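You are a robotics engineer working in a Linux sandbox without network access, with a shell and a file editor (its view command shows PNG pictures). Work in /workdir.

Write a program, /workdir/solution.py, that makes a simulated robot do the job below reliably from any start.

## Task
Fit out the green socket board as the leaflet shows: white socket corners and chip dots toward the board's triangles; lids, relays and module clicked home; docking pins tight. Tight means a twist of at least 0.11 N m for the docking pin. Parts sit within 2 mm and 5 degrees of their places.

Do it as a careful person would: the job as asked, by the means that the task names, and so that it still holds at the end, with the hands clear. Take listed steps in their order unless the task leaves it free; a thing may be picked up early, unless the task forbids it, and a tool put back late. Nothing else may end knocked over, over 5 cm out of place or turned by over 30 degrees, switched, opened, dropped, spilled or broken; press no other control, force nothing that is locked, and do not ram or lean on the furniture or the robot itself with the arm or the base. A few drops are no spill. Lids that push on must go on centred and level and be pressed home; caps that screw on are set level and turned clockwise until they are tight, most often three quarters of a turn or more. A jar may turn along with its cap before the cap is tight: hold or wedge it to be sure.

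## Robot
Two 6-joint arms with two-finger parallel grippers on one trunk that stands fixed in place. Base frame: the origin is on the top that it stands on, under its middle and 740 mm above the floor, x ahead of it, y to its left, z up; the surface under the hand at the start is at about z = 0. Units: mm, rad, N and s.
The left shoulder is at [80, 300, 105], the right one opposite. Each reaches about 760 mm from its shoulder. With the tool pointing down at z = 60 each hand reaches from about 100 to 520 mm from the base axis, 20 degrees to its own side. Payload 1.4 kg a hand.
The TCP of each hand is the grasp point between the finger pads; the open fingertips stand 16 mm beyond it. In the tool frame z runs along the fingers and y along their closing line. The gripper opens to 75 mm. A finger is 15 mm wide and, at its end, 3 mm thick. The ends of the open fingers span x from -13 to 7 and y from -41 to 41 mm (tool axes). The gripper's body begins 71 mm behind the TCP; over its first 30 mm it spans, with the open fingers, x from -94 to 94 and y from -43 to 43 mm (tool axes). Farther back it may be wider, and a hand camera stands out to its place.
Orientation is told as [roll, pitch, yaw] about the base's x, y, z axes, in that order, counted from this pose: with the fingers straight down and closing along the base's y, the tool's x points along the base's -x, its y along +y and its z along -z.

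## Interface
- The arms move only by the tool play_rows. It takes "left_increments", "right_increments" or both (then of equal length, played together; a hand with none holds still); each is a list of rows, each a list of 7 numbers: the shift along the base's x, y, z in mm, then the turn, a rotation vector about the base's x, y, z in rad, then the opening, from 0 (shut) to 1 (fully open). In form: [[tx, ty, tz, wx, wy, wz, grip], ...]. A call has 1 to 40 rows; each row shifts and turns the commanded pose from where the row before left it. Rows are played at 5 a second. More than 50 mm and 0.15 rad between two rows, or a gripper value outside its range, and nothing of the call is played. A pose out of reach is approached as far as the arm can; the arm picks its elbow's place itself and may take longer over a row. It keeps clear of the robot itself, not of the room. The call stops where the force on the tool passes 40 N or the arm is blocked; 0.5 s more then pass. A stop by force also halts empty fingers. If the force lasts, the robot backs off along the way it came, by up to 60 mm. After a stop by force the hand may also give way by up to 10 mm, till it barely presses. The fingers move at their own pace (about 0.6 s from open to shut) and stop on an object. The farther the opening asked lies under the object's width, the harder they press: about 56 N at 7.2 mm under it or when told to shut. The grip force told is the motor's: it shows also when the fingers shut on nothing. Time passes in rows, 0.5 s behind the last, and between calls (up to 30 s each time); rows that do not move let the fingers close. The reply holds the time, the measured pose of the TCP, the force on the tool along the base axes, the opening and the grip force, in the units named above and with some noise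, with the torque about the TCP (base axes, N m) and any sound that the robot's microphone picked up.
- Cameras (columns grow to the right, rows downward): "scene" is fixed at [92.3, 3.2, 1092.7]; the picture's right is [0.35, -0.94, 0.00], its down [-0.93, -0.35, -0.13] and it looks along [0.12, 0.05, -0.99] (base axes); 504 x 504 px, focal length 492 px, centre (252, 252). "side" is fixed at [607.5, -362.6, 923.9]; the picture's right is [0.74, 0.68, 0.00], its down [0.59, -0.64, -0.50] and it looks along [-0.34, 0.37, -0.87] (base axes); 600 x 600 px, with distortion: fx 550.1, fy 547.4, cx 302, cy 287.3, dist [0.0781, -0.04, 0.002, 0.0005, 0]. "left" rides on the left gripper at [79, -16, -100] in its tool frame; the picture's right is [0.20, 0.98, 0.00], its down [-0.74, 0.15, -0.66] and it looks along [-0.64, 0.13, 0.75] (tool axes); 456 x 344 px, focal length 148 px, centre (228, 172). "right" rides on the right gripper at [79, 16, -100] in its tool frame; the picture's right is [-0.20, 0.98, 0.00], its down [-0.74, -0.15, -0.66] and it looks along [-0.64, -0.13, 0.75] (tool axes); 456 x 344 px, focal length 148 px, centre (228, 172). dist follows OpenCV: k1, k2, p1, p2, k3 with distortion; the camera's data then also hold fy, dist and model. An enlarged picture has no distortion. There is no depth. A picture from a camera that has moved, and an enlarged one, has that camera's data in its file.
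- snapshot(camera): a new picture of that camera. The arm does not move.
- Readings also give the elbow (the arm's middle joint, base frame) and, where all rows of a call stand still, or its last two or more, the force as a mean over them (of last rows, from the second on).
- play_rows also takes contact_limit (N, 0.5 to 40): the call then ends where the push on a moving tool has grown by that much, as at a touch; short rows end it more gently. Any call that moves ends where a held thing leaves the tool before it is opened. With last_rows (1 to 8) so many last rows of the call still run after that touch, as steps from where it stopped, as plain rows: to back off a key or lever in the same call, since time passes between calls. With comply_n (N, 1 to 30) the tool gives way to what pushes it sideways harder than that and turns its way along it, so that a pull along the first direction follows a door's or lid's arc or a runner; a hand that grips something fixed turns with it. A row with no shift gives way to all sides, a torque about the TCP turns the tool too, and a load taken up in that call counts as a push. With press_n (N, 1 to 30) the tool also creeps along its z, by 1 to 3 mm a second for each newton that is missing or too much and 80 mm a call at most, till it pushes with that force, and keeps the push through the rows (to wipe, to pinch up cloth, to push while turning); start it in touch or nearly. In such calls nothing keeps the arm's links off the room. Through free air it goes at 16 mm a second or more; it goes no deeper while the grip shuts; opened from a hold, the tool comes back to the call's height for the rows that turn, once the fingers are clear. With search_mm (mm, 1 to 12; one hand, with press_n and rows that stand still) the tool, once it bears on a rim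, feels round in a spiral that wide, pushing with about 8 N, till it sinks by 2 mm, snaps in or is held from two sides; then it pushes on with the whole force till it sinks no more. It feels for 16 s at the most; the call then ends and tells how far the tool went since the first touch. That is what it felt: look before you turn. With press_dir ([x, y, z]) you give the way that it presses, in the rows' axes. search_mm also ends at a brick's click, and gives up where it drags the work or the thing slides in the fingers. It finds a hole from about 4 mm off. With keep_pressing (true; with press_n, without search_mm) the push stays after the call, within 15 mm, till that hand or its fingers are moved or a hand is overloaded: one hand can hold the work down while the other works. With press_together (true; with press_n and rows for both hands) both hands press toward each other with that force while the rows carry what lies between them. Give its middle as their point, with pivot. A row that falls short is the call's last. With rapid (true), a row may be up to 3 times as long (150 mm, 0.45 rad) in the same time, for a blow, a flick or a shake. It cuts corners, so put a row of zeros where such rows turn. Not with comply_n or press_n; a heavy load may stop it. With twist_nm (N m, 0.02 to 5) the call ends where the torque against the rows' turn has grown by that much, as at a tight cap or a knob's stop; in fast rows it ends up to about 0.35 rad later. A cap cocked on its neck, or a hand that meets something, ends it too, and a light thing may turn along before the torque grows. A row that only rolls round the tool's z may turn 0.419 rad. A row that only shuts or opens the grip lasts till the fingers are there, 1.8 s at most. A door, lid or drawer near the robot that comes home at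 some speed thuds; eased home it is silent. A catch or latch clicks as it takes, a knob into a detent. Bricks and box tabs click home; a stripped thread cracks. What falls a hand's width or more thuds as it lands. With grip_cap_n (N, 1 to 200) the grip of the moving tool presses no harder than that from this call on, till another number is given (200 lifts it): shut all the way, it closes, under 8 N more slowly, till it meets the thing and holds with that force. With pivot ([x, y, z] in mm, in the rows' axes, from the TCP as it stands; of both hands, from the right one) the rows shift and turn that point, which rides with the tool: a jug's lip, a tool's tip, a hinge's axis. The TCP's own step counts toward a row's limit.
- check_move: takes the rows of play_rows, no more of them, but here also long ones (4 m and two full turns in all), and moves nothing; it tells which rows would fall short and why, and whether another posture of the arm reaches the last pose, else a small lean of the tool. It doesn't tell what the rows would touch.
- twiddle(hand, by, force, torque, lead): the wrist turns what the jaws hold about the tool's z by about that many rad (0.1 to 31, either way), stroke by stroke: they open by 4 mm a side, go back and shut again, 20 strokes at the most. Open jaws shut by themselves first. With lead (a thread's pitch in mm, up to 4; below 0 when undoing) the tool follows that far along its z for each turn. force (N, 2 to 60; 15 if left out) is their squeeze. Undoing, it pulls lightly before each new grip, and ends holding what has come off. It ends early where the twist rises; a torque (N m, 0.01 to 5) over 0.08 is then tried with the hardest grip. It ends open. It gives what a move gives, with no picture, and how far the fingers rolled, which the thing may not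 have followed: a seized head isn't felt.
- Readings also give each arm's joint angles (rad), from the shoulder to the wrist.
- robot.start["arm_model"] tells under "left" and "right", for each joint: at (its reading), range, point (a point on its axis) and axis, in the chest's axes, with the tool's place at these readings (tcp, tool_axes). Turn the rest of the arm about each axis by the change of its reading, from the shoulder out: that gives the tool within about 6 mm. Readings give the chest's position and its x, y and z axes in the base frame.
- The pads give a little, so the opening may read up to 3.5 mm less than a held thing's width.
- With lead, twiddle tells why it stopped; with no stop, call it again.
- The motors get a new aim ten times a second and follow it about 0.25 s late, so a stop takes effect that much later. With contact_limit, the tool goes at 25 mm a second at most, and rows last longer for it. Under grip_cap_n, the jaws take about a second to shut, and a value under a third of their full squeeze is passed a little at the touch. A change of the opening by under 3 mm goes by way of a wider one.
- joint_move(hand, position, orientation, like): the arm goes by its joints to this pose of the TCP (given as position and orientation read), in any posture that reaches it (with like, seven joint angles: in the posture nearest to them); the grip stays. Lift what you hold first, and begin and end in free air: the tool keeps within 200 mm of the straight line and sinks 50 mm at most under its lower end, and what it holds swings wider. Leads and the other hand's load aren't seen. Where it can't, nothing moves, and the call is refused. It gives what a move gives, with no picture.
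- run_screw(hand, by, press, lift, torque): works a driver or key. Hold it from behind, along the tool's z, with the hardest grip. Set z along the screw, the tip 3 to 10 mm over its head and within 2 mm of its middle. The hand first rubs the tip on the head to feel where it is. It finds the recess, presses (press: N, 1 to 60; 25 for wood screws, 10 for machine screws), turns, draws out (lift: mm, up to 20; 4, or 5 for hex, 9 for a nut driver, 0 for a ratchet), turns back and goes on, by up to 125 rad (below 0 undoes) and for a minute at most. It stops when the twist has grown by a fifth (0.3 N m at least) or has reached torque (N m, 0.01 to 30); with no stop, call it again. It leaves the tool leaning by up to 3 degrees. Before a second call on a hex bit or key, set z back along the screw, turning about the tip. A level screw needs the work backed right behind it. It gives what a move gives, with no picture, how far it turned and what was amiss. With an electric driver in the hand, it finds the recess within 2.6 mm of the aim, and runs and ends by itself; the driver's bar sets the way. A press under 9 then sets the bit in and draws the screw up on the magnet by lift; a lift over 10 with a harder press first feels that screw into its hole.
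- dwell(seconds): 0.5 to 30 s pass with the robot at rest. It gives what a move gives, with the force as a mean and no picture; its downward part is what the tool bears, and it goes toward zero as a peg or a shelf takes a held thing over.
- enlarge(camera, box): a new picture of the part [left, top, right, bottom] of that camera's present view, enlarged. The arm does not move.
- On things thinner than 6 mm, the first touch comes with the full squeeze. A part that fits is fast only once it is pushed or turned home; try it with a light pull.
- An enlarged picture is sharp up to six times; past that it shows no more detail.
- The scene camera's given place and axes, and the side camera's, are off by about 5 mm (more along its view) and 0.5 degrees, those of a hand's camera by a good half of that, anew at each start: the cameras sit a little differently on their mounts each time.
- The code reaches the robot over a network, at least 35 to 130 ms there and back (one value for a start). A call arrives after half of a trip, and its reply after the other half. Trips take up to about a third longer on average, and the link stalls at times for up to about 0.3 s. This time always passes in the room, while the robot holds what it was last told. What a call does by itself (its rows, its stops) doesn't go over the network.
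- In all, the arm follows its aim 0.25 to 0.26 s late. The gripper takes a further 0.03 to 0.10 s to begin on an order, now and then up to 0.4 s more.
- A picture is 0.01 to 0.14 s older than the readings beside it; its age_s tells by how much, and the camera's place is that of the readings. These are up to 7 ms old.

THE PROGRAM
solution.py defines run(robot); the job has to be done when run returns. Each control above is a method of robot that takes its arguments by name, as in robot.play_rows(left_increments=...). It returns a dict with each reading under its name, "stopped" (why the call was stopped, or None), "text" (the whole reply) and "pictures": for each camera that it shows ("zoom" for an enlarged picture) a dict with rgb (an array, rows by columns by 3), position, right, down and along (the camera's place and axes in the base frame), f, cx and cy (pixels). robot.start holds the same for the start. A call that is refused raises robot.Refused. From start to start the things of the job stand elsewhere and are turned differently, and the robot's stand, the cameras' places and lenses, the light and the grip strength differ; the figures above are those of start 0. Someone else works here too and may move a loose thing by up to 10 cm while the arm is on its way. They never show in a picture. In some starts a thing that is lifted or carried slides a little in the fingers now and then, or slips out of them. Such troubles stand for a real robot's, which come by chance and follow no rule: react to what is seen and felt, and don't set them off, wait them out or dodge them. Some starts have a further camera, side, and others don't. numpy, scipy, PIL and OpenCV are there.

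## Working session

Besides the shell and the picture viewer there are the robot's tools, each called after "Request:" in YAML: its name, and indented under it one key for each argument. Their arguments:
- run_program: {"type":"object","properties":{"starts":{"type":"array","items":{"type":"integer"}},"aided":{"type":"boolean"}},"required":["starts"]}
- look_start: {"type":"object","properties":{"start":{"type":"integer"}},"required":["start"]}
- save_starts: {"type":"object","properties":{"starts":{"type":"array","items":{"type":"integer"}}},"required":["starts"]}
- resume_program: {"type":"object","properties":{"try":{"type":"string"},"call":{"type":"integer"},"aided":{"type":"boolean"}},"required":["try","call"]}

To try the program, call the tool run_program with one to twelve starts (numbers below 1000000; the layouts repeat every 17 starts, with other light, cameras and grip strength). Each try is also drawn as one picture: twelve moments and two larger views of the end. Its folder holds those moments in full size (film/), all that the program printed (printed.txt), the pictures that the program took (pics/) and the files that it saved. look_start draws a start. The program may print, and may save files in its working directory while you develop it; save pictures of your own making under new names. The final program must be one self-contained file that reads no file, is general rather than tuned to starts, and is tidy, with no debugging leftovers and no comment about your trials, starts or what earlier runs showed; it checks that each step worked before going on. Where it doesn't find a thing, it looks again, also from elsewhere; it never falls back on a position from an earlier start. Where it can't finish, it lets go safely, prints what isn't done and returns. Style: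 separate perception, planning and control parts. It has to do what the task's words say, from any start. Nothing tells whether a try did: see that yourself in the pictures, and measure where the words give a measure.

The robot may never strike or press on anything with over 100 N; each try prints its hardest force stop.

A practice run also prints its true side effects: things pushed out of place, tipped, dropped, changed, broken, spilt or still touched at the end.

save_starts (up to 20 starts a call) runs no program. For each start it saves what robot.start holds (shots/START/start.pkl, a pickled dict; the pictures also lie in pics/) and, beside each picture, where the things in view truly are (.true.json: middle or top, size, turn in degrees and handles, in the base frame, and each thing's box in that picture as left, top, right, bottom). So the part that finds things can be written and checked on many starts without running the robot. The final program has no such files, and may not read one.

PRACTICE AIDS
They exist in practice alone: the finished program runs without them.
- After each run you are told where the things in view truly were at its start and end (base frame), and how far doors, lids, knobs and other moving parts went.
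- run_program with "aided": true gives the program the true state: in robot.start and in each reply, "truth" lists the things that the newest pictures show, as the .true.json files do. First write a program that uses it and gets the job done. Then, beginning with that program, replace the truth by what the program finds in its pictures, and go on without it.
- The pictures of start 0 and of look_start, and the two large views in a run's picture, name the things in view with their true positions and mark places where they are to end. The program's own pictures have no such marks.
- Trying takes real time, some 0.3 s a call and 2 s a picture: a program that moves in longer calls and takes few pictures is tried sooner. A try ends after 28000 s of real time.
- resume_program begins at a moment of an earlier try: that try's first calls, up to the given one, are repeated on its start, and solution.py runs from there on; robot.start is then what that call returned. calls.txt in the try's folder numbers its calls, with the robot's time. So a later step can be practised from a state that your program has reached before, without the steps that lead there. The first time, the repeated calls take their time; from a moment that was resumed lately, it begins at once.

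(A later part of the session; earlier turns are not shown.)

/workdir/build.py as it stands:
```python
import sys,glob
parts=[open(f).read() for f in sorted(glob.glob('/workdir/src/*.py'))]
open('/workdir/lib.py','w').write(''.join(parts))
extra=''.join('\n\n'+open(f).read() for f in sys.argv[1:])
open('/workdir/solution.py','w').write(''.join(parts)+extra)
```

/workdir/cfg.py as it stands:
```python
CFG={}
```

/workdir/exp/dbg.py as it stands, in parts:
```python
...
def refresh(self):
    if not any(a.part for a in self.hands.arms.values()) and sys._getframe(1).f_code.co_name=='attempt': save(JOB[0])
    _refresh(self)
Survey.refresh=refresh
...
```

View /workdir/shots/9/pics/000_scene.png

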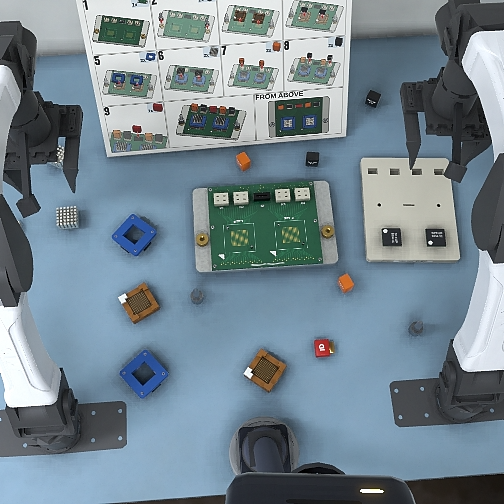

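Request:
run_program:
  starts: [18,19,23,27,28,29,30,38]

```text
start 18: the program crashed; ended at 1079 s after 946 calls; force stops 0; side effects: none; picture: runs/030_start18/film.png
truly, at the start (base frame, mm): test socket middle [229.0, 20.0, 8.0], turned -87.0 degrees; set-up chip middle [319.0, -120.0, 23.0], turned 175.0 degrees; heat sink middle [240.0, 158.0, 14.0], turned -96.0 degrees; test socket middle [278.0, 325.0, 8.0], turned 168.0 degrees; set-up chip middle [312.0, -192.0, 23.0], turned -95.0 degrees; heat sink middle [545.0, 339.0, 14.0], turned -75.0 degrees; socket lid middle [378.0, 320.0, 9.0], turned -92.0 degrees; docking pin middle [326.0, -334.0, 26.0], turned -111.0 degrees; socket lid middle [429.0, 239.0, 9.0], turned 15.0 degrees; docking pin middle [235.0, -45.0, 26.0], turned 110.0 degrees; plug-in relay middle [185.0, -121.0, 16.0], turned -103.0 degrees; plug-in relay middle [367.0, -276.0, 16.0], turned 89.0 degrees; plug-in relay middle [240.0, -135.0, 16.0], turned 57.0 degrees; plug-in relay middle [507.0, -99.0, 16.0], turned -42.0 degrees; memory module middle [512.0, -42.0, 6.0], turned -130.0 degrees; relay and chip board middle [375.0, -162.0, 11.0], turned -95.0 degrees
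truly, at the end (base frame, mm): test socket middle [343.0, 28.0, 26.0], turned -90.0 degrees; set-up chip middle [343.0, 112.0, 31.0], turned -90.0 degrees; heat sink middle [343.0, 112.0, 47.0], turned -90.0 degrees; test socket middle [343.0, 112.0, 26.0], turned -90.0 degrees; set-up chip middle [343.0, 27.0, 31.0], turned -90.0 degrees; heat sink middle [343.0, 28.0, 47.0], turned 180.0 degrees; socket lid middle [343.0, 112.0, 33.0], turned -90.0 degrees; docking pin middle [343.0, -33.0, 42.0], turned 120.0 degrees; socket lid middle [343.0, 28.0, 33.0], turned 0.0 degrees; docking pin middle [343.0, 173.0, 42.0], turned 141.0 degrees; plug-in relay middle [413.0, 138.0, 35.0], turned -90.0 degrees; plug-in relay middle [413.0, 1.0, 35.0], turned 90.0 degrees; plug-in relay middle [413.0, 35.0, 35.0], turned 90.0 degrees; plug-in relay middle [413.0, 105.0, 35.0], turned 90.0 degrees; memory module middle [413.0, 70.0, 34.0], turned -90.0 degrees; suction cup middle [329.0, 495.0, 21.0], turned -90.0 degrees
calls 946 t 1078.5 real 1593 cpu 90
Traceback (most recent call last):
  File "solution.py", line 2975, in run
    try: job.run()
         ~~~~~~~^^
  File "solution.py", line 2807, in run
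    self.work()
    ~~~~~~~~~^^
  File "solution.py", line 2794, in work
    self.survey.inspect([seat for seat in filled if all(other.under is not seat for other in filled)])
    ~~~~~~~~~~~~~~~~~~~^^^^^^^^^^^^^^^^^^^^^^^^^^^^^^^^^^^^^^^^^^^^^^^^^^^^^^^^^^^^^^^^^^^^^^^^^^^^^^^
  File "solution.py", line 2271, in inspect
    finder = PartFinder(self.refresh(), self.bench, self.first)
  File "solution.py", line 1113, in __init__
    self.carried = table.cover(bench.carriers(), 4.0)
                   ^^^^^^^^^^^
AttributeError: 'NoneType' object has no attribute 'cover'

start 19: the program crashed; ended at 1084 s after 1002 calls; force stops 0; side effects: none; picture: runs/030_start19/film.png
truly, at the start (base frame, mm): test socket middle [174.0, 380.0, 8.0], turned -153.0 degrees; set-up chip middle [255.0, -182.0, 23.0], turned 180.0 degrees; heat sink middle [187.0, 119.0, 14.0], turned 151.0 degrees; test socket middle [159.0, 21.0, 8.0], turned -45.0 degrees; set-up chip middle [255.0, -254.0, 23.0], turned -90.0 degrees; heat sink middle [416.0, 201.0, 14.0], turned 33.0 degrees; socket lid middle [141.0, 199.0, 9.0], turned 66.0 degrees; docking pin middle [379.0, -375.0, 26.0], turned -169.0 degrees; socket lid middle [287.0, 203.0, 9.0], turned -94.0 degrees; docking pin middle [155.0, -45.0, 26.0], turned -167.0 degrees; plug-in relay middle [174.0, -108.0, 16.0], turned 65.0 degrees; plug-in relay middle [133.0, -129.0, 16.0], turned 95.0 degrees; plug-in relay middle [470.0, -70.0, 16.0], turned -138.0 degrees; plug-in relay middle [456.0, 26.0, 16.0], turned 177.0 degrees; memory module middle [463.0, -149.0, 6.0], turned -163.0 degrees; relay and chip board middle [315.0, -218.0, 11.0], turned -90.0 degrees
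truly, at the end (base frame, mm): test socket middle [293.0, 61.0, 26.0], turned -90.0 degrees; set-up chip middle [292.0, -22.0, 31.0], turned -90.0 degrees; heat sink middle [292.0, -22.0, 47.0], turned 0.0 degrees; test socket middle [293.0, -22.0, 26.0], turned -90.0 degrees; heat sink middle [292.0, 61.0, 47.0], turned 0.0 degrees; socket lid middle [293.0, 61.0, 33.0], turned 90.0 degrees; docking pin middle [293.0, -83.0, 42.0], turned 71.0 degrees; socket lid middle [293.0, -22.0, 33.0], turned 180.0 degrees; docking pin middle [292.0, 123.0, 42.0], turned -123.0 degrees; plug-in relay middle [363.0, 88.0, 35.0], turned 90.0 degrees; plug-in relay middle [363.0, -48.0, 35.0], turned 90.0 degrees; plug-in relay middle [363.0, -15.0, 35.0], turned 90.0 degrees; plug-in relay middle [363.0, 55.0, 35.0], turned 90.0 degrees; memory module middle [363.0, 20.0, 34.0], turned 90.0 degrees; suction cup middle [279.0, 445.0, 21.0], turned -90.0 degrees; suction cup middle [279.0, 487.0, 21.0], turned -90.0 degrees
578 Setback: the lid is not where it was.
calls 1002 t 1083.2 real 1624 cpu 88
Traceback (most recent call last):
  File "solution.py", line 2975, in run
    try: job.run()
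         ~~~~~~~^^
  File "solution.py", line 2807, in run
    self.work()
    ~~~~~~~~~^^
  File "solution.py", line 2794, in work
    self.survey.inspect([seat for seat in filled if all(other.under is not seat for other in filled)])
    ~~~~~~~~~~~~~~~~~~~^^^^^^^^^^^^^^^^^^^^^^^^^^^^^^^^^^^^^^^^^^^^^^^^^^^^^^^^^^^^^^^^^^^^^^^^^^^^^^^
  File "solution.py", line 2271, in inspect
    finder = PartFinder(self.refresh(), self.bench, self.first)
  File "solution.py", line 1113, in __init__
    self.carried = table.cover(bench.carriers(), 4.0)
                   ^^^^^^^^^^^
AttributeError: 'NoneType' object has no attribute 'cover'

start 23: the program crashed; ended at 1189 s after 1051 calls; force stops 0; side effects: none; picture: runs/030_start23/film.png
truly, at the start (base frame, mm): test socket middle [489.0, -29.0, 8.0], turned -89.0 degrees; set-up chip middle [318.0, -212.0, 23.0], turned -178.0 degrees; heat sink middle [367.0, 201.0, 14.0], turned -25.0 degrees; test socket middle [342.0, 317.0, 8.0], turned -156.0 degrees; set-up chip middle [320.0, -284.0, 23.0], turned -88.0 degrees; heat sink middle [116.0, 118.0, 14.0], turned 117.0 degrees; socket lid middle [284.0, 192.0, 9.0], turned -88.0 degrees; docking pin middle [197.0, -58.0, 26.0], turned -154.0 degrees; socket lid middle [477.0, 348.0, 9.0], turned -176.0 degrees; docking pin middle [160.0, -188.0, 26.0], turned 31.0 degrees; plug-in relay middle [221.0, -293.0, 16.0], turned 154.0 degrees; plug-in relay middle [245.0, -127.0, 16.0], turned 140.0 degrees; plug-in relay middle [497.0, -105.0, 16.0], turned 159.0 degrees; plug-in relay middle [376.0, -362.0, 16.0], turned 64.0 degrees; memory module middle [506.0, -205.0, 6.0], turned -90.0 degrees; relay and chip board middle [379.0, -246.0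, 11.0], turned -88.0 degrees
truly, at the end (base frame, mm): test socket middle [343.0, -72.0, 26.0], turned -90.0 degrees; set-up chip middle [343.0, -72.0, 31.0], turned -90.0 degrees; heat sink middle [343.0, 12.0, 47.0], turned 0.0 degrees; test socket middle [343.0, 12.0, 26.0], turned -90.0 degrees; set-up chip middle [343.0, 12.0, 31.0], turned -90.0 degrees; heat sink middle [343.0, -72.0, 47.0], turned -180.0 degrees; socket lid middle [343.0, -72.0, 33.0], turned 180.0 degrees; docking pin middle [343.0, 73.0, 42.0], turned -135.0 degrees; socket lid middle [343.0, 12.0, 33.0], turned -180.0 degrees; docking pin middle [342.0, -133.0, 42.0], turned -52.0 degrees; plug-in relay middle [412.0, -65.0, 35.0], turned -90.0 degrees; plug-in relay middle [412.0, -98.0, 35.0], turned -90.0 degrees; plug-in relay middle [413.0, 38.0, 35.0], turned -90.0 degrees; plug-in relay middle [413.0, 5.0, 35.0], turned 90.0 degrees; memory module middle [413.0, -30.0, 34.0], turned 90.0 degrees; suction cup middle [329.0, 395.0, 21.0], turned -90.0 degrees
376 Setback: the socket is not where it was.
953 Setback: the left arm finds no free way.
calls 1051 t 1187.6 real 1785 cpu 109
Traceback (most recent call last):
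  File "solution.py", line 2975, in run
    try: job.run()
         ~~~~~~~^^
  File "solution.py", line 2807, in run
    self.work()
    ~~~~~~~~~^^
  File "solution.py", line 2794, in work
    self.survey.inspect([seat for seat in filled if all(other.under is not seat for other in filled)])
    ~~~~~~~~~~~~~~~~~~~^^^^^^^^^^^^^^^^^^^^^^^^^^^^^^^^^^^^^^^^^^^^^^^^^^^^^^^^^^^^^^^^^^^^^^^^^^^^^^^
  File "solution.py", line 2271, in inspect
    finder = PartFinder(self.refresh(), self.bench, self.first)
  File "solution.py", line 1113, in __init__
    self.carried = table.cover(bench.carriers(), 4.0)
                   ^^^^^^^^^^^
AttributeError: 'NoneType' object has no attribute 'cover'

start 27: the program ran to its end; ended at 1166 s after 1053 calls; force stops 1, the hardest at 42 N; side effects: lb socket1 is still touched; picture: runs/030_start27/film.png
truly, at the start (base frame, mm): test socket middle [209.0, 5.0, 8.0], turned 175.0 degrees; set-up chip middle [305.0, -232.0, 23.0], turned 180.0 degrees; heat sink middle [483.0, -56.0, 14.0], turned -120.0 degrees; test socket middle [260.0, 213.0, 8.0], turned -70.0 degrees; set-up chip middle [305.0, -304.0, 23.0], turned -90.0 degrees; heat sink middle [528.0, 232.0, 14.0], turned -10.0 degrees; socket lid middle [456.0, 316.0, 9.0], turned 117.0 degrees; docking pin middle [503.0, -316.0, 26.0], turned -79.0 degrees; socket lid middle [421.0, 207.0, 9.0], turned 124.0 degrees; docking pin middle [382.0, -424.0, 26.0], turned -164.0 degrees; plug-in relay middle [249.0, -151.0, 16.0], turned 52.0 degrees; plug-in relay middle [472.0, 99.0, 16.0], turned -119.0 degrees; plug-in relay middle [507.0, -111.0, 16.0], turned -136.0 degrees; plug-in relay middle [182.0, -300.0, 16.0], turned -114.0 degrees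; memory module middle [157.0, -201.0, 6.0], turned 82.0 degrees; relay and chip board middle [365.0, -268.0, 11.0], turned -90.0 degrees
truly, at the end (base frame, mm): test socket middle [208.0, 4.0, 8.0], turned 175.0 degrees; set-up chip middle [305.0, -232.0, 23.0], turned 180.0 degrees; heat sink middle [483.0, -56.0, 14.0], turned -120.0 degrees; test socket middle [288.0, 12.0, 136.0], turned 128.0 degrees; set-up chip middle [305.0, -304.0, 23.0], turned -90.0 degrees; heat sink middle [528.0, 232.0, 14.0], turned -10.0 degrees; socket lid middle [456.0, 316.0, 9.0], turned 117.0 degrees; docking pin middle [323.0, -88.0, 52.0], turned -20.0 degrees; socket lid middle [421.0, 207.0, 9.0], turned 124.0 degrees; docking pin middle [245.0, 103.0, 55.0], turned -123.0 degrees; plug-in relay middle [249.0, -151.0, 16.0], turned 52.0 degrees; plug-in relay middle [472.0, 99.0, 16.0], turned -119.0 degrees; plug-in relay middle [507.0, -111.0, 16.0], turned -136.0 degrees; plug-in relay middle [182.0, -300.0, 16.0], turned -114.0 degrees; memory module middle [157.0, -201.0, 6.0], turned 82.0 degrees; socket board middle [301.0, 14.0, 21.0], turned -68.0 degrees
wn.
1015 Setback: there is no place to set the socket down.
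1016 Setback: there is no place to set the socket down.
1017 Setback: there is no place to set the socket down.
1018 Setback: there is no place to set the socket down.
1019 Setback: there is no place to set the socket down.
1020 Setback: there is no place to set the socket down.
1021 Setback: there is no place to set the socket down.
1022 Setback: there is no place to set the socket down.
1023 Setback: there is no place to set the socket down.
1024 Setback: there is no place to set the socket down.
1025 Setback: there is no place to set the socket down.
1026 Setback: there is no place to set the socket down.
1027 Setback: there is no place to set the socket down.
1028 Setback: there is no place to set the socket down.
1029 Setback: there is no place to set the socket down.
1030 Setback: there is no place to set the socket down.
1031 Setback: there is no place to set the socket down.
1032 Setback: there is no place to set the socket down.
1033 Setback: there is no place to set the socket down.
1034 Setback: there is no place to set the socket down.
1035 Setback: there is no place to set the socket down.
1036 Setback: there is no place to set the socket down.
1037 Setback: there is no place to set the socket down.
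1038 Setback: there is no place to set the socket down.
1039 Setback: there is no place to set the socket down.
1040 Setback: there is no place to set the socket down.
1041 Setback: there is no place to set the socket down.
1042 Setback: there is no place to set the socket down.
1043 Setback: there is no place to set the socket down.
1044 Setback: there is no place to set the socket down.
1045 Setback: there is no place to set the socket down.
1046 Setback: there is no place to set the socket down.
1047 Setback: there is no place to set the socket down.
1048 Setback: there is no place to set the socket down.
1049 Setback: there is no place to set the socket down.
1050 Setback: there is no place to set the socket down.
1051 Setback: there is no place to set the socket down.
1052 Setback: there is no place to set the socket down.
1053 Gave up: there is no place to set the socket down.
1053 Not done: left docking pin, socket on site 1, socket on site 2, chip on site 1, chip on site 2, lid on site 1, lid on site 2, heat sink on site 1, heat sink on site 2, orange relay in K1, orange relay in K3, black relay in K2, black relay in K4, module in the ID slot.
calls 1053 t 1165.6 real 1578 cpu 126

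start 28: the program crashed; ended at 1496 s after 1216 calls; force stops 0; side effects: none; picture: runs/030_start28/film.png
truly, at the start (base frame, mm): test socket middle [236.0, 339.0, 8.0], turned -16.0 degrees; set-up chip middle [217.0, -228.0, 23.0], turned 178.0 degrees; heat sink middle [396.0, 159.0, 14.0], turned 128.0 degrees; test socket middle [326.0, 259.0, 8.0], turned 177.0 degrees; set-up chip middle [214.0, -300.0, 23.0], turned -92.0 degrees; heat sink middle [301.0, 168.0, 14.0], turned -18.0 degrees; socket lid middle [459.0, 248.0, 9.0], turned 135.0 degrees; docking pin middle [186.0, -141.0, 26.0], turned 67.0 degrees; socket lid middle [199.0, 112.0, 9.0], turned 5.0 degrees; docking pin middle [246.0, -384.0, 10.0], turned -5.0 degrees; plug-in relay middle [477.0, -175.0, 16.0], turned -25.0 degrees; plug-in relay middle [487.0, -101.0, 16.0], turned -141.0 degrees; plug-in relay middle [350.0, -406.0, 16.0], turned -65.0 degrees; plug-in relay middle [447.0, -365.0, 16.0], turned -50.0 degrees; memory module middle [474.0, -227.0, 6.0], turned 49.0 degrees; thumb nut middle [381.0, 395.0, 17.0], turned -90.0 degrees
truly, at the end (base frame, mm): test socket middle [343.0, -72.0, 26.0], turned -90.0 degrees; set-up chip middle [343.0, -72.0, 31.0], turned -90.0 degrees; heat sink middle [396.0, 159.0, 14.0], turned 128.0 degrees; test socket middle [343.0, 12.0, 26.0], turned -90.0 degrees; set-up chip middle [343.0, 13.0, 31.0], turned -90.0 degrees; heat sink middle [343.0, 12.0, 47.0], turned 90.0 degrees; socket lid middle [343.0, 12.0, 33.0], turned 90.0 degrees; docking pin middle [343.0, 73.0, 42.0], turned -61.0 degrees; socket lid middle [343.0, -72.0, 33.0], turned -90.0 degrees; docking pin middle [343.0, -133.0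, 42.0], turned 105.0 degrees; plug-in relay middle [413.0, 38.0, 35.0], turned 90.0 degrees; plug-in relay middle [413.0, 5.0, 35.0], turned -90.0 degrees; plug-in relay middle [413.0, -64.0, 35.0], turned 90.0 degrees; plug-in relay middle [413.0, -98.0, 35.0], turned 90.0 degrees; memory module middle [413.0, -30.0, 34.0], turned 91.0 degrees; suction cup middle [329.0, 395.0, 21.0], turned -90.0 degrees
858 Setback: no hand can get the heat sink to its seat.
869 Setback: no hand can get the heat sink to its seat.
880 Setback: no hand can get the heat sink to its seat.
1041 Setback: the black relay is not where it was.
1121 Setback: the left arm finds no free way.
calls 1216 t 1495.0 real 2134 cpu 130
Traceback (most recent call last):
  File "solution.py", line 2975, in run
    try: job.run()
         ~~~~~~~^^
  File "solution.py", line 2807, in run
    self.work()
    ~~~~~~~~~^^
  File "solution.py", line 2794, in work
    self.survey.inspect([seat for seat in filled if all(other.under is not seat for other in filled)])
    ~~~~~~~~~~~~~~~~~~~^^^^^^^^^^^^^^^^^^^^^^^^^^^^^^^^^^^^^^^^^^^^^^^^^^^^^^^^^^^^^^^^^^^^^^^^^^^^^^^
  File "solution.py", line 2271, in inspect
    finder = PartFinder(self.refresh(), self.bench, self.first)
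  File "solution.py", line 1113, in __init__
    self.carried = table.cover(bench.carriers(), 4.0)
                   ^^^^^^^^^^^
AttributeError: 'NoneType' object has no attribute 'cover'

start 29: the program crashed; ended at 1202 s after 1202 calls; force stops 0; side effects: none; picture: runs/030_start29/film.png
truly, at the start (base frame, mm): test socket middle [398.0, 138.0, 8.0], turned 65.0 degrees; set-up chip middle [209.0, -298.0, 23.0], turned 175.0 degrees; heat sink middle [204.0, 309.0, 14.0], turned -38.0 degrees; test socket middle [174.0, 115.0, 8.0], turned 83.0 degrees; set-up chip middle [202.0, -370.0, 23.0], turned -95.0 degrees; heat sink middle [260.0, 89.0, 14.0], turned 173.0 degrees; socket lid middle [178.0, -27.0, 9.0], turned 71.0 degrees; docking pin middle [430.0, -57.0, 26.0], turned 92.0 degrees; socket lid middle [482.0, 191.0, 9.0], turned 79.0 degrees; docking pin middle [291.0, -227.0, 26.0], turned 175.0 degrees; plug-in relay middle [49.0, -181.0, 16.0], turned 121.0 degrees; plug-in relay middle [427.0, -134.0, 16.0], turned -136.0 degrees; plug-in relay middle [160.0, -88.0, 16.0], turned -94.0 degrees; plug-in relay middle [426.0, -360.0, 16.0], turned 46.0 degrees; memory module middle [446.0, -276.0, 6.0], turned -168.0 degrees; thumb nut middle [331.0, 345.0, 17.0], turned -90.0 degrees
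truly, at the end (base frame, mm): test socket middle [292.0, -38.0, 26.0], turned -90.0 degrees; set-up chip middle [293.0, -122.0, 31.0], turned -90.0 degrees; heat sink middle [293.0, -38.0, 47.0], turned 0.0 degrees; test socket middle [292.0, -122.0, 26.0], turned -90.0 degrees; set-up chip middle [293.0, -38.0, 31.0], turned -90.0 degrees; heat sink middle [292.0, -122.0, 47.0], turned -90.0 degrees; socket lid middle [292.0, -122.0, 33.0], turned 0.0 degrees; docking pin middle [292.0, -183.0, 42.0], turned 84.0 degrees; socket lid middle [292.0, -38.0, 33.0], turned 0.0 degrees; docking pin middle [293.0, 23.0, 42.0], turned 47.0 degrees; plug-in relay middle [49.0, -181.0, 16.0], turned 121.0 degrees; plug-in relay middle [362.0, -148.0, 35.0], turned -90.0 degrees; plug-in relay middle [362.0, -115.0, 35.0], turned -90.0 degrees; plug-in relay middle [363.0, -45.0, 35.0], turned 90.0 degrees; memory module middle [362.0, -80.0, 34.0], turned 90.0 degrees; suction cup middle [279.0, 429.0, 21.0], turned -90.0 degrees
804 Setback: the left arm finds no free way.
815 Setback: the left arm finds no free way.
830 Setback: the left arm finds no free way.
935 Setback: the left arm finds no free way.
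946 Setback: the left arm finds no free way.
957 Setback: the left arm finds no free way.
968 Setback: the left arm finds no free way.
979 Setback: the left arm finds no free way.
990 Setback: the left arm finds no free way.
1001 Setback: the left arm finds no free way.
1012 Setback: the left arm finds no free way.
1023 Setback: the left arm finds no free way.
1034 Setback: the left arm finds no free way.
calls 1202 t 1200.9 real 1944 cpu 236
Traceback (most recent call last):
  File "solution.py", line 2975, in run
    try: job.run()
         ~~~~~~~^^
  File "solution.py", line 2807, in run
    self.work()
    ~~~~~~~~~^^
  File "solution.py", line 2794, in work
    self.survey.inspect([seat for seat in filled if all(other.under is not seat for other in filled)])
    ~~~~~~~~~~~~~~~~~~~^^^^^^^^^^^^^^^^^^^^^^^^^^^^^^^^^^^^^^^^^^^^^^^^^^^^^^^^^^^^^^^^^^^^^^^^^^^^^^^
  File "solution.py", line 2271, in inspect
    finder = PartFinder(self.refresh(), self.bench, self.first)
  File "solution.py", line 1113, in __init__
    self.carried = table.cover(bench.carriers(), 4.0)
                   ^^^^^^^^^^^
AttributeError: 'NoneType' object has no attribute 'cover'

start 30: the program crashed; ended at 1235 s after 1064 calls; force stops 0; side effects: none; picture: runs/030_start30/film.png
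truly, at the start (base frame, mm): test socket middle [228.0, 229.0, 8.0], turned 106.0 degrees; set-up chip middle [291.0, -115.0, 23.0], turned 175.0 degrees; heat sink middle [326.0, 245.0, 14.0], turned -88.0 degrees; test socket middle [201.0, 52.0, 8.0], turned -154.0 degrees; set-up chip middle [285.0, -187.0, 23.0], turned -95.0 degrees; heat sink middle [391.0, 229.0, 14.0], turned 24.0 degrees; socket lid middle [250.0, 337.0, 9.0], turned 68.0 degrees; docking pin middle [267.0, -45.0, 10.0], turned 170.0 degrees; socket lid middle [442.0, 335.0, 9.0], turned 76.0 degrees; docking pin middle [468.0, -243.0, 26.0], turned -43.0 degrees; plug-in relay middle [486.0, 147.0, 16.0], turned -25.0 degrees; plug-in relay middle [246.0, -40.0, 16.0], turned 97.0 degrees; plug-in relay middle [499.0, -122.0, 16.0], turned 97.0 degrees; plug-in relay middle [203.0, -214.0, 16.0], turned 171.0 degrees; memory module middle [612.0, -199.0, 6.0], turned -135.0 degrees; relay and chip board middle [348.0, -156.0, 11.0], turned -95.0 degrees
truly, at the end (base frame, mm): test socket middle [343.0, 112.0, 26.0], turned -90.0 degrees; set-up chip middle [343.0, 112.0, 31.0], turned -90.0 degrees; heat sink middle [343.0, 113.0, 47.0], turned 180.0 degrees; test socket middle [343.0, 28.0, 26.0], turned -90.0 degrees; set-up chip middle [343.0, 28.0, 31.0], turned -90.0 degrees; heat sink middle [342.0, 28.0, 47.0], turned 0.0 degrees; socket lid middle [343.0, 112.0, 33.0], turned 90.0 degrees; docking pin middle [343.0, 173.0, 42.0], turned 151.0 degrees; socket lid middle [343.0, 28.0, 33.0], turned 90.0 degrees; docking pin middle [343.0, -33.0, 42.0], turned 177.0 degrees; plug-in relay middle [413.0, 138.0, 35.0], turned 90.0 degrees; plug-in relay middle [413.0,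 105.0, 35.0], turned 90.0 degrees; plug-in relay middle [413.0, 35.0, 35.0], turned 90.0 degrees; plug-in relay middle [413.0, 2.0, 35.0], turned -90.0 degrees; memory module middle [413.0, 70.0, 34.0], turned 90.0 degrees; suction cup middle [329.0, 495.0, 21.0], turned -90.0 degrees
calls 1064 t 1233.9 real 1869 cpu 134
Traceback (most recent call last):
  File "solution.py", line 2975, in run
    try: job.run()
         ~~~~~~~^^
  File "solution.py", line 2807, in run
    self.work()
    ~~~~~~~~~^^
  File "solution.py", line 2794, in work
    self.survey.inspect([seat for seat in filled if all(other.under is not seat for other in filled)])
    ~~~~~~~~~~~~~~~~~~~^^^^^^^^^^^^^^^^^^^^^^^^^^^^^^^^^^^^^^^^^^^^^^^^^^^^^^^^^^^^^^^^^^^^^^^^^^^^^^^
  File "solution.py", line 2271, in inspect
    finder = PartFinder(self.refresh(), self.bench, self.first)
  File "solution.py", line 1113, in __init__
    self.carried = table.cover(bench.carriers(), 4.0)
                   ^^^^^^^^^^^
AttributeError: 'NoneType' object has no attribute 'cover'

start 38: the program ran to its end; ended at 2616 s after 2300 calls; force stops 1, the hardest at 42 N; side effects: none; picture: runs/030_start38/film.png
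truly, at the start (base frame, mm): test socket middle [354.0, 211.0, 8.0], turned -66.0 degrees; set-up chip middle [292.0, -212.0, 23.0], turned -176.0 degrees; heat sink middle [440.0, 198.0, 14.0], turned -80.0 degrees; test socket middle [144.0, 147.0, 8.0], turned 27.0 degrees; set-up chip middle [297.0, -284.0, 23.0], turned -86.0 degrees; heat sink middle [210.0, 333.0, 14.0], turned -3.0 degrees; socket lid middle [243.0, 162.0, 9.0], turned 70.0 degrees; docking pin middle [349.0, -371.0, 26.0], turned -36.0 degrees; socket lid middle [382.0, 302.0, 9.0], turned 93.0 degrees; docking pin middle [548.0, -359.0, 26.0], turned -29.0 degrees; plug-in relay middle [180.0, -355.0, 16.0], turned -48.0 degrees; plug-in relay middle [497.0, -252.0, 16.0], turned 59.0 degrees; plug-in relay middle [175.0, 6.0, 16.0], turned -23.0 degrees; plug-in relay middle [178.0, -308.0, 16.0], turned -25.0 degrees; memory module middle [208.0, -183.0, 6.0], turned -89.0 degrees; thumb nut middle [381.0, 395.0, 17.0], turned -90.0 degrees
truly, at the end (base frame, mm): test socket middle [340.0, 13.0, 26.0], turned -88.0 degrees; set-up chip middle [292.0, -212.0, 23.0], turned -176.0 degrees; heat sink middle [440.0, 198.0, 14.0], turned -80.0 degrees; test socket middle [342.0, -71.0, 26.0], turned -88.0 degrees; set-up chip middle [297.0, -284.0, 23.0], turned -86.0 degrees; heat sink middle [210.0, 333.0, 14.0], turned -3.0 degrees; socket lid middle [243.0, 162.0, 9.0], turned 70.0 degrees; docking pin middle [344.0, -132.0, 42.0], turned -167.0 degrees; socket lid middle [382.0, 302.0, 9.0], turned 93.0 degrees; docking pin middle [338.0, 74.0, 45.0], turned 22.0 degrees; plug-in relay middle [208.0, -4.0, 8.0], turned 0.0 degrees; plug-in relay middle [497.0, -252.0, 16.0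], turned 59.0 degrees; plug-in relay middle [409.0, 42.0, 35.0], turned -88.0 degrees; plug-in relay middle [178.0, -308.0, 16.0], turned -25.0 degrees; memory module middle [208.0, -183.0, 6.0], turned -89.0 degrees; suction cup middle [329.0, 395.0, 21.0], turned -90.0 degrees
  return _methods._mean(a, axis=axis, dtype=dtype,
  ret = um.true_divide(
495 Setback: the right arm cannot reach.
920 Setback: the docking pin is not where it was.
1082 Setback: the left arm was stopped: stopped in row 1 (left hand): the force on the tool passed its limit at 42 N (the readings are from after the stop); the commanded pose is now the measured one.
1101 Setback: the docking pin is not where it was.
1121 Setback: the docking pin is not where it was.
1141 Setback: the docking pin is not where it was.
1161 Setback: the docking pin is not where it was.
1470 Setback: the docking pin is not where it was.
1489 Setback: the docking pin is not where it was.
1509 Setback: the docking pin is not where it was.
1529 Setback: the docking pin is not where it was.
1548 Setback: the docking pin is not where it was.
1870 Setback: the docking pin is not where it was.
2002 Setback: no hand can get the chip to its seat.
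2015 Setback: no hand can get the chip to its seat.
2028 Setback: no hand can get the chip to its seat.
2211 Setback: the orange relay is not where it was.
CAPPED
calls 2301 t 2616.1 real 3142 cpu 272
```

```bash
cd /workdir && sed -i 's/^    _refresh(self)$/    return _refresh(self)/' exp/dbg.py && grep -v "fit_\|_measure\|search_shape" runs/030_start27/trace.txt | head -120 | cut -c1-210
```

```text
  84 found lid[450 302 9] lid[414 194 9] socket[253 201 8] orange relay[240 -162 16] socket[201 -6 8] orange relay[498 -124 16] module[148 -212 6](0, 1, 0) chip[295 -244 23] chip[295 -316 23] black relay[463 86
  84 attempt docking pin tries 14 failed 0
  86  STATE 86 t 80.5 real 137 cpu 21
  95  choose docking pin tries 13 failed 0
  95  = choose (docking pin[371 -436 26], left docking pin, Acc(right w20 gap6 lean0 at[371 -436 0] c0.6))  
  95  pick docking pin[371 -436 26] Acc(right w20 gap6 lean0 at[371 -436 0] c0.6)
  99     recognise 0.67 len 531 (0, 0, 1)
 104   = take True F[-4 1 0] w18.0 
 107  = pick right  
 107  mount right left docking pin Acc(right w20 gap6 lean0 at[335 61 16] c0.2 mounts)
 111   _insert right left docking pin [335.3 60.8 15.7] [336.1 60.0 99.7]
 123    = _slide_home True re 0.0 F[-5 -7 -1] w18.0 
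 123   = _insert False  
 123   = _stroke (0.00, False) tq 0.0 F[-5 -7 -1] w18.0 
 125   = _sight ([332.8 62.3 16.1], 6.08)  
 132   = _stroke (0.91, False) tq 0.08 F[-1 -1 -1] w18.6 
 134   = _sight ([333.9 61.5 16.6], 6.22)  
 140   = _stroke (0.90, False) tq 0.07 F[-6 -8 -4] w18.7 
 142   = _sight ([333.1 62.2 16.5], 5.95)  
 146   = _stroke (0.90, False) tq 0.07 F[7 8 0] w18.8 
 148   = _sight ([334.4 60.7 16.7], 5.99)  
 153   = _stroke (0.90, False) tq 0.06 F[-7 -8 -5] w18.7 
 155   = _sight ([334.0 61.4 16.6], 5.77)  
 162   = _stroke (0.90, False) tq 0.06 F[7 8 0] w18.6 
 164   = _sight ([333.3 61.2 16.8], 5.70)  
 171   = _stroke (0.90, False) tq 0.08 F[-8 -8 -3] w18.8 
 173   = _sight ([334.2 60.8 16.6], 5.57)  
 179   = _stroke (0.90, False) tq 0.11 F[4 6 5] w18.4 
 181   = _sight ([333.5 61.4 16.1], 5.41)  
 186   = _stroke (0.89, False) tq 0.09 F[4 6 -2] w18.3 
 188   = _sight ([334.1 60.5 17.2], 5.30)  
 195   = _stroke (0.89, False) tq 0.08 F[7 6 1] w19.1 
 197   = _sight ([332.9 61.4 16.7], 5.24)  
 204   = _stroke (0.90, False) tq 0.01 F[5 7 1] w18.5 
 206   = _sight ([333.7 60.8 16.4], 4.96)  
 213   = _stroke (0.91, False) tq 0.09 F[7 9 -1] w18.2 
 215   = _sight ([333.8 60.6 17.3], 4.77)  
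 220   = _stroke (1.02, False) tq 0.04 F[5 5 2] w19.0 
 222   = _sight ([333.7 60.8 16.6], 4.48)  
 227   = _stroke (1.03, False) tq 0.06 F[6 6 1] w18.8 
 229   = _sight ([332.8 61.3 16.2], 4.55)  
 236   = _stroke (1.03, False) tq 0.08 F[7 9 -0] w18.9 
 238   = _sight ([334.0 60.3 17.0], 4.05)  
 244   = _stroke (1.03, False) tq 0.12 F[5 4 2] w18.7 
 246   = _sight ([333.5 60.7 16.5], 4.15)  
 250   = _stroke (1.04, False) tq 0.06 F[-6 -5 -8] w18.3 
 252   = _sight ([334.1 60.1 16.7], 3.80)  
 257   = _stroke (1.03, False) tq 0.05 F[6 6 2] w19.0 
 259   = _sight ([334.3 59.7 16.0], 3.96)  
 266   = _stroke (1.04, False) tq 0.1 F[7 8 1] w18.8 
 268   = _sight ([334.1 59.9 16.1], 3.54)  
 273   = _stroke (1.01, False) tq 0.07 F[4 3 3] w18.9 
 275   = _sight ([332.8 61.1 16.5], 3.67)  
 279   = _stroke (1.03, False) tq 0.04 F[5 4 3] w18.6 
 281   = _sight ([333.5 60.5 16.5], 3.48)  
 285   = _stroke (1.03, False) tq 0.08 F[-5 -6 -2] w18.8 
 287   = _sight ([333.7 59.8 16.0], 3.23)  
 291   = _stroke (1.03, False) tq 0.06 F[7 9 -0] w18.6 
 293   = _sight ([333.2 60.3 16.3], 3.14)  
 298   = _stroke (1.03, False) tq 0.07 F[6 5 4] w18.9 
 300   = _sight ([333.1 60.3 16.1], 3.05)  
 304   = _stroke (1.04, False) tq 0.08 F[5 4 5] w18.7 
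 307   SETBACK the left docking pin does not get tight
 307  PRINT Setback: the left docking pin does not get tight.
 307 = attempt None  cpu 9s
 307 attempt docking pin tries 13 failed 1
 309  STATE 309 t 330.2 real 447 cpu 30
 320  found docking pin[328 60 50] | missing [] spare 0
 320  choose docking pin tries 12 failed 1
 320  = choose (docking pin[328 60 50], left docking pin, Acc(left w20 gap6 lean0 at[328 60 24] c0.6 mounts))  
 320  pick docking pin[328 60 50] Acc(left w20 gap6 lean0 at[328 60 24] c0.6 mounts)
 324     recognise 0.56 len 540 (0, 0, 1)
 327     recognise 0.31 len 546 (0, 0, 1)
 331   = take True F[-2 1 0] w18.5 
 334  = pick left  
 334  mount left left docking pin Acc(left w20 gap6 lean3 at[335 61 16] c0.0 mounts)
 338   _insert left left docking pin [335.3 60.8 15.7] [334.2 61.2 99.9]
 350    = _slide_home False re 0.0 F[1 -0 -4] w18.5 
 352    = _comes_free True re 0.0 F[-4 4 -10] w18.5 
 364    = _slide_home True re 0.0 F[1 5 -6] w18.3 
 364   = _insert False  
 365   = _stroke (0.52, False) tq -0.01 F[-6 7 -9] w18.3 
 367   = _sight ([330.6 61.5 15.9], 2.53)  
 371     !! stopped in row 2 (left hand): the force on the tool passed its limit at 42 N (the readings are from after the stop); the commanded pose is now the measured one {'stops so far': '1, the hardest at 42
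 372     !!  {'stops so far': '1, the hardest at 42 N'}
 373     !!  {'stops so far': '1, the hardest at 42 N'}
 373   SETBACK the left arm was stopped: stopped in row 2 (left hand): the force on the tool passed its limit at 42 N (the readings are from after the stop); the commanded pose is now the measured one
 373  PRINT Setback: the left arm was stopped: stopped in row 2 (left hand): the force on the tool passed its limit at 42 N (the readings are from after the stop); the commanded pose is now the measured one.
 373 attempt docking pin tries 12 failed 2
 374    !!  {'stops so far': '1, the hardest at 42 N'}
 375    !!  {'stops so far': '1, the hardest at 42 N'}
 375  STATE 375 t 394.5 real 540 cpu 37
 377    !!  {'stops so far': '1, the hardest at 42 N'}
 386  = move_board None [354.1 -40.6] 
 386  found docking pin[329 62 50] | missing [] spare 4
 386  choose docking pin tries 11 failed 2
 386  = choose (docking pin[493 -329 26], right docking pin, Acc(right w20 gap6 lean0 at[493 -329 0] c0.8))  
 386  pick docking pin[493 -329 26] Acc(right w20 gap6 lean0 at[493 -329 0] c0.8)
 388     !!  {'stops so far': '1, the hardest at 42 N'}
 389     !!  {'stops so far': '1, the hardest at 42 N'}
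 390     recognise 0.62 len 533 (0, 0, 1)
 391     !!  {'stops so far': '1, the hardest at 42 N'}
 392     !!  {'stops so far': '1, the hardest at 42 N'}
 393     !!  {'stops so far': '1, the hardest at 42 N'}
 394     !!  {'stops so far': '1, the hardest at 42 N'}
 394   = take True F[-1 -0 -0] w18.7 
 395     !!  {'stops so far': '1, the hardest at 42 N'}
 396     !!  {'stops so far': '1, the hardest at 42 N'}
 397  = pick right  
 397  mount right right docking pin Acc(right w20 gap6 lean1 at[334 -144 16] c0.0 mounts)
 399     !!  {'stops so far': '1, the hardest at 42 N'}
 400     !!  {'stops so far': '1, the hardest at 42 N'}
 401     !!  {'stops so far': '1, the hardest at 42 N'}
 401   _insert right right docking pin [333.6 -143.9 15.7] [335.5 -147.7 99.8]
 403      !!  {'stops so far': '1, the hardest at 42 N'}
 405      !!  {'stops so far': '1, the hardest at 42 N'}
 407      !!  {'stops so far': '1, the hardest at 42 N'}
 408    = _slide_home True re 0.0 F[3 3 4] w18.7 
 408   = _insert False  
 409     !!  {'stops so far': '1, the hardest at 42 N'}
```

View /workdir/runs/030_start27/film.png

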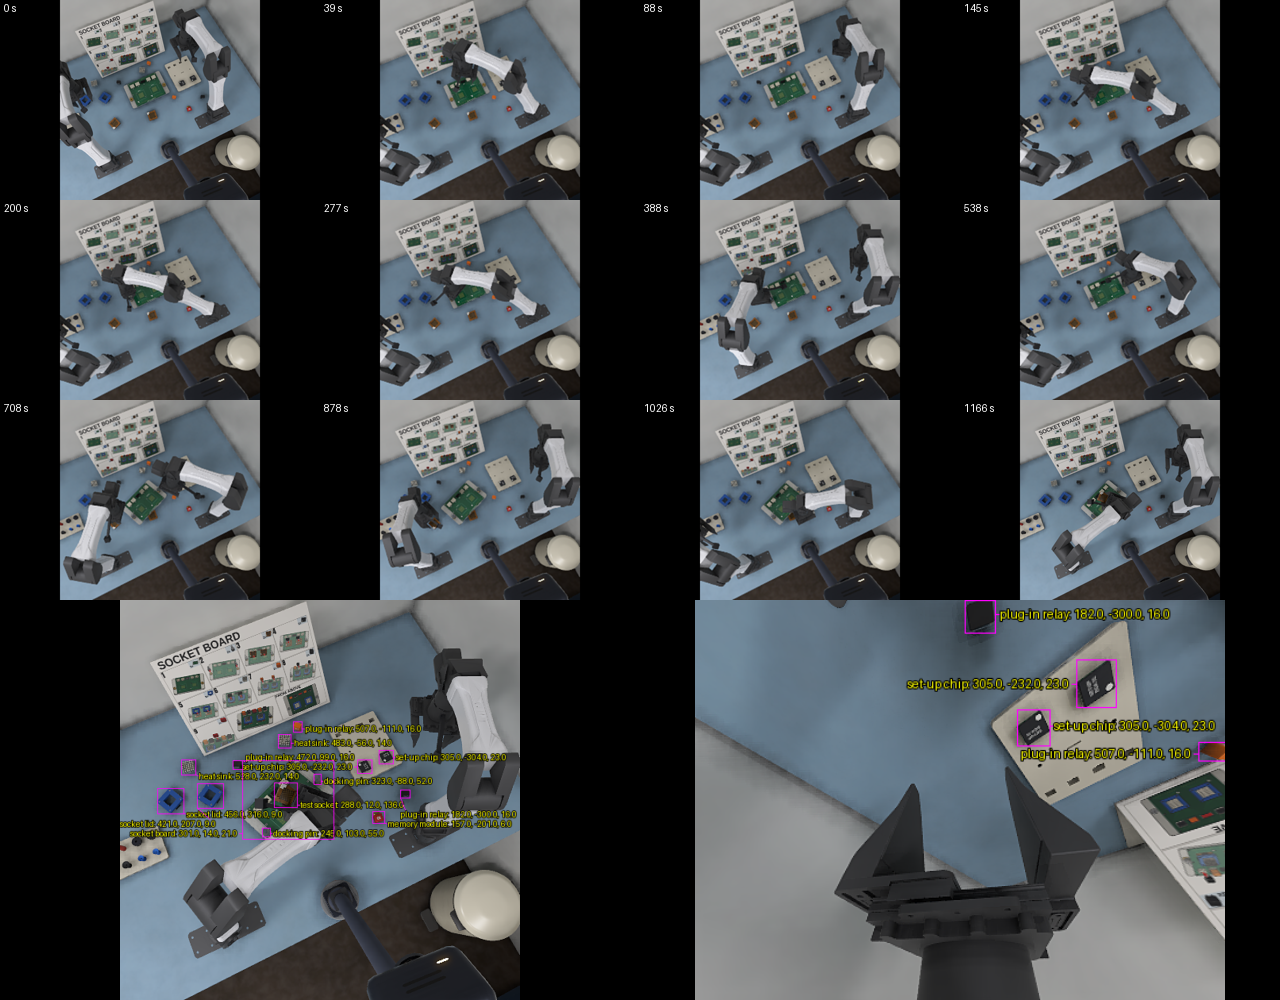

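```bash
cd /workdir && t(){ grep -v "fit_\|_measure\|search_shape\|stops so far\|_stroke\|_sight" runs/030_start$1/trace.txt | awk -v a=$2 -v b=$3 '$1>=a && $1<=b' | cut -c1-200; }; t 27 940 1003 | head -40; echo ------28; t 28 845 885; t 28 1095 1135; echo -----29; t 29 785 832; echo ----23; t 23 935 970
```

```text
 941  = pick right  
 941  mount right socket on site 2 Acc(right w48 gap6 lean7 at[292 -45 17] c0.4 mounts)
 945   _insert right socket on site 2 [292.1 -45.0 17.2] [292.3 -45.1 66.3]
 959    = _slide_home True re 0.0 F[2 -5 26] w47.2 
 959   = _insert False  
 963   SEATED socket along -2.0 across -1.1 h 8.9 re 0.0 sz -0.89 [0.9 0.4 -0.8] F[-1 -2 7] w47.2
 968   SETBACK the board is not where it was
 968  PRINT Setback: the board is not where it was.
 968 attempt socket tries 8 failed 6
 971  STATE 971 t 1095.5 real 1459 cpu 121
 982  = move_board None [296.2 3.0] 
 982  choose socket tries 7 failed 6
 982   choose socket tries 7 failed 0
 982   = choose (socket[292 -45 25], socket on site 2, Acc(left w48 gap6 lean8 at[292 -45 17] c1.4 mounts))  
 982  = choose (socket[292 -45 25], socket on site 2, Acc(left w48 gap6 lean8 at[292 -45 17] c1.4 mounts))  
 982  pick socket[292 -45 25] Acc(left w48 gap6 lean8 at[292 -45 17] c1.4 mounts)
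 986     recognise 0.42 len 1798 (0, 0, 1)
 994   = take True F[-0 4 11] w47.6 
 997  = pick left  
 998  refused {'left': '[278 -3 142]', 'right': '[273 -0 144]'}
 999  refused {'left': '[218 -3 142]', 'right': '[213 -0 144]'}
1000  hand_over left Handover(w48 c11.3)
1003   SETBACK the right arm finds no free way
1003  PRINT Setback: the right arm finds no free way.
1003 attempt socket tries 7 failed 1
------28
 845 attempt heat sink tries 13 failed 0
 847  STATE 847 t 1126.1 real 1425 cpu 81
 858  choose heat sink tries 12 failed 0
 858   SETBACK no hand can get the heat sink to its seat
 858  PRINT Setback: no hand can get the heat sink to its seat.
 858 attempt heat sink tries 7 failed 0
 860  STATE 860 t 1134.0 real 1440 cpu 82
 869  choose heat sink tries 6 failed 0
 869   SETBACK no hand can get the heat sink to its seat
 869  PRINT Setback: no hand can get the heat sink to its seat.
 869 attempt heat sink tries 1 failed 0
 871  STATE 871 t 1138.8 real 1451 cpu 84
 880  choose heat sink tries 0 failed 0
 880   SETBACK no hand can get the heat sink to its seat
 880  PRINT Setback: no hand can get the heat sink to its seat.
 880 attempt orange relay tries 14 failed 0
 882  STATE 882 t 1143.5 real 1460 cpu 85
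1102  choose module tries 13 failed 0
1102  = choose (module[467 -211 6](0, 1, 0), module in the ID slot, Acc(right w26 gap6 lean16 at[456 -201 6] c12.6))  
1102  pick module[467 -211 6](0, 1, 0) Acc(right w26 gap6 lean16 at[456 -201 6] c12.6)
1106     recognise 0.64 len 793 (0, 1, 0)
1111   = take True F[1 1 1] w25.1 
1114  = pick right  
1115  hand_over right Handover(w12 c10.8)
1121   SETBACK the left arm finds no free way
1121  PRINT Setback: the left arm finds no free way.
1121 attempt module tries 13 failed 1
1122  set_down right Acc(right w26 gap6 lean15 at[212 8 6] c0.0)
1132  STATE 1132 t 1408.5 real 1962 cpu 123
-----29
 787 = attempt None  cpu 9s
 787 attempt orange relay tries 13 failed 0
 789  STATE 789 t 867.9 real 1269 cpu 75
 800  choose orange relay tries 12 failed 0
 801   refused {'right': '[38 -193 27]'}
 802   refused {'right': '[38 -193 27]'}
 803   refused {'right': '[38 -193 31]'}
 804   refused {'right': '[38 -193 31]'}
 804  = choose (orange relay[37 -194 16], orange relay in K1, Acc(left w22 gap6 lean24 at[37 -194 0] c1.6))  cpu 5s
 804  pick orange relay[37 -194 16] Acc(left w22 gap6 lean24 at[37 -194 0] c1.6)
 804   SETBACK the left arm finds no free way
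 804  PRINT Setback: the left arm finds no free way.
 804 attempt orange relay tries 12 failed 1
 806  STATE 806 t 881.1 real 1289 cpu 81
 815  choose orange relay tries 11 failed 1
 815  = choose (orange relay[37 -194 16], orange relay in K1, Acc(left w16 gap6 lean24 at[37 -194 0] c1.6))  cpu 6s
 815  pick orange relay[37 -194 16] Acc(left w16 gap6 lean24 at[37 -194 0] c1.6)
 815   SETBACK the left arm finds no free way
 815  PRINT Setback: the left arm finds no free way.
 815 attempt orange relay tries 11 failed 2
 817  STATE 817 t 890.6 real 1307 cpu 88
 826  choose orange relay tries 10 failed 2
 827   refused {'right': '[38 -193 27]'}
 828   refused {'right': '[38 -193 27]'}
 829   refused {'right': '[38 -193 31]'}
 830   refused {'right': '[38 -193 31]'}
 830  = choose (orange relay[37 -194 16], orange relay in K1, Acc(left w22 gap6 lean24 at[37 -194 0] c1.7))  cpu 5s
 830  pick orange relay[37 -194 16] Acc(left w22 gap6 lean24 at[37 -194 0] c1.7)
 830   SETBACK the left arm finds no free way
 830  PRINT Setback: the left arm finds no free way.
 830 attempt orange relay tries 10 failed 3
 832  STATE 832 t 899.1 real 1323 cpu 94
----23
 936  choose module tries 13 failed 0
 936  = choose (module[513 -192 6](0, 1, 0), module in the ID slot, Acc(right w26 gap6 lean16 at[528 -192 6] c12.7))  
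 936  pick module[513 -192 6](0, 1, 0) Acc(right w26 gap6 lean16 at[528 -192 6] c12.7)
 940     recognise 0.74 len 655 (0, 1, 0)
 945   = take True F[-4 -2 -2] w24.8 
 948  = pick right  
 949  hand_over right Handover(w12 c10.8)
 953   SETBACK the left arm finds no free way
 953  PRINT Setback: the left arm finds no free way.
 953 attempt module tries 13 failed 1
 954  set_down right Acc(right w26 gap6 lean16 at[225 15 6] c0.0)
 964  STATE 964 t 1110.2 real 1624 cpu 101
```

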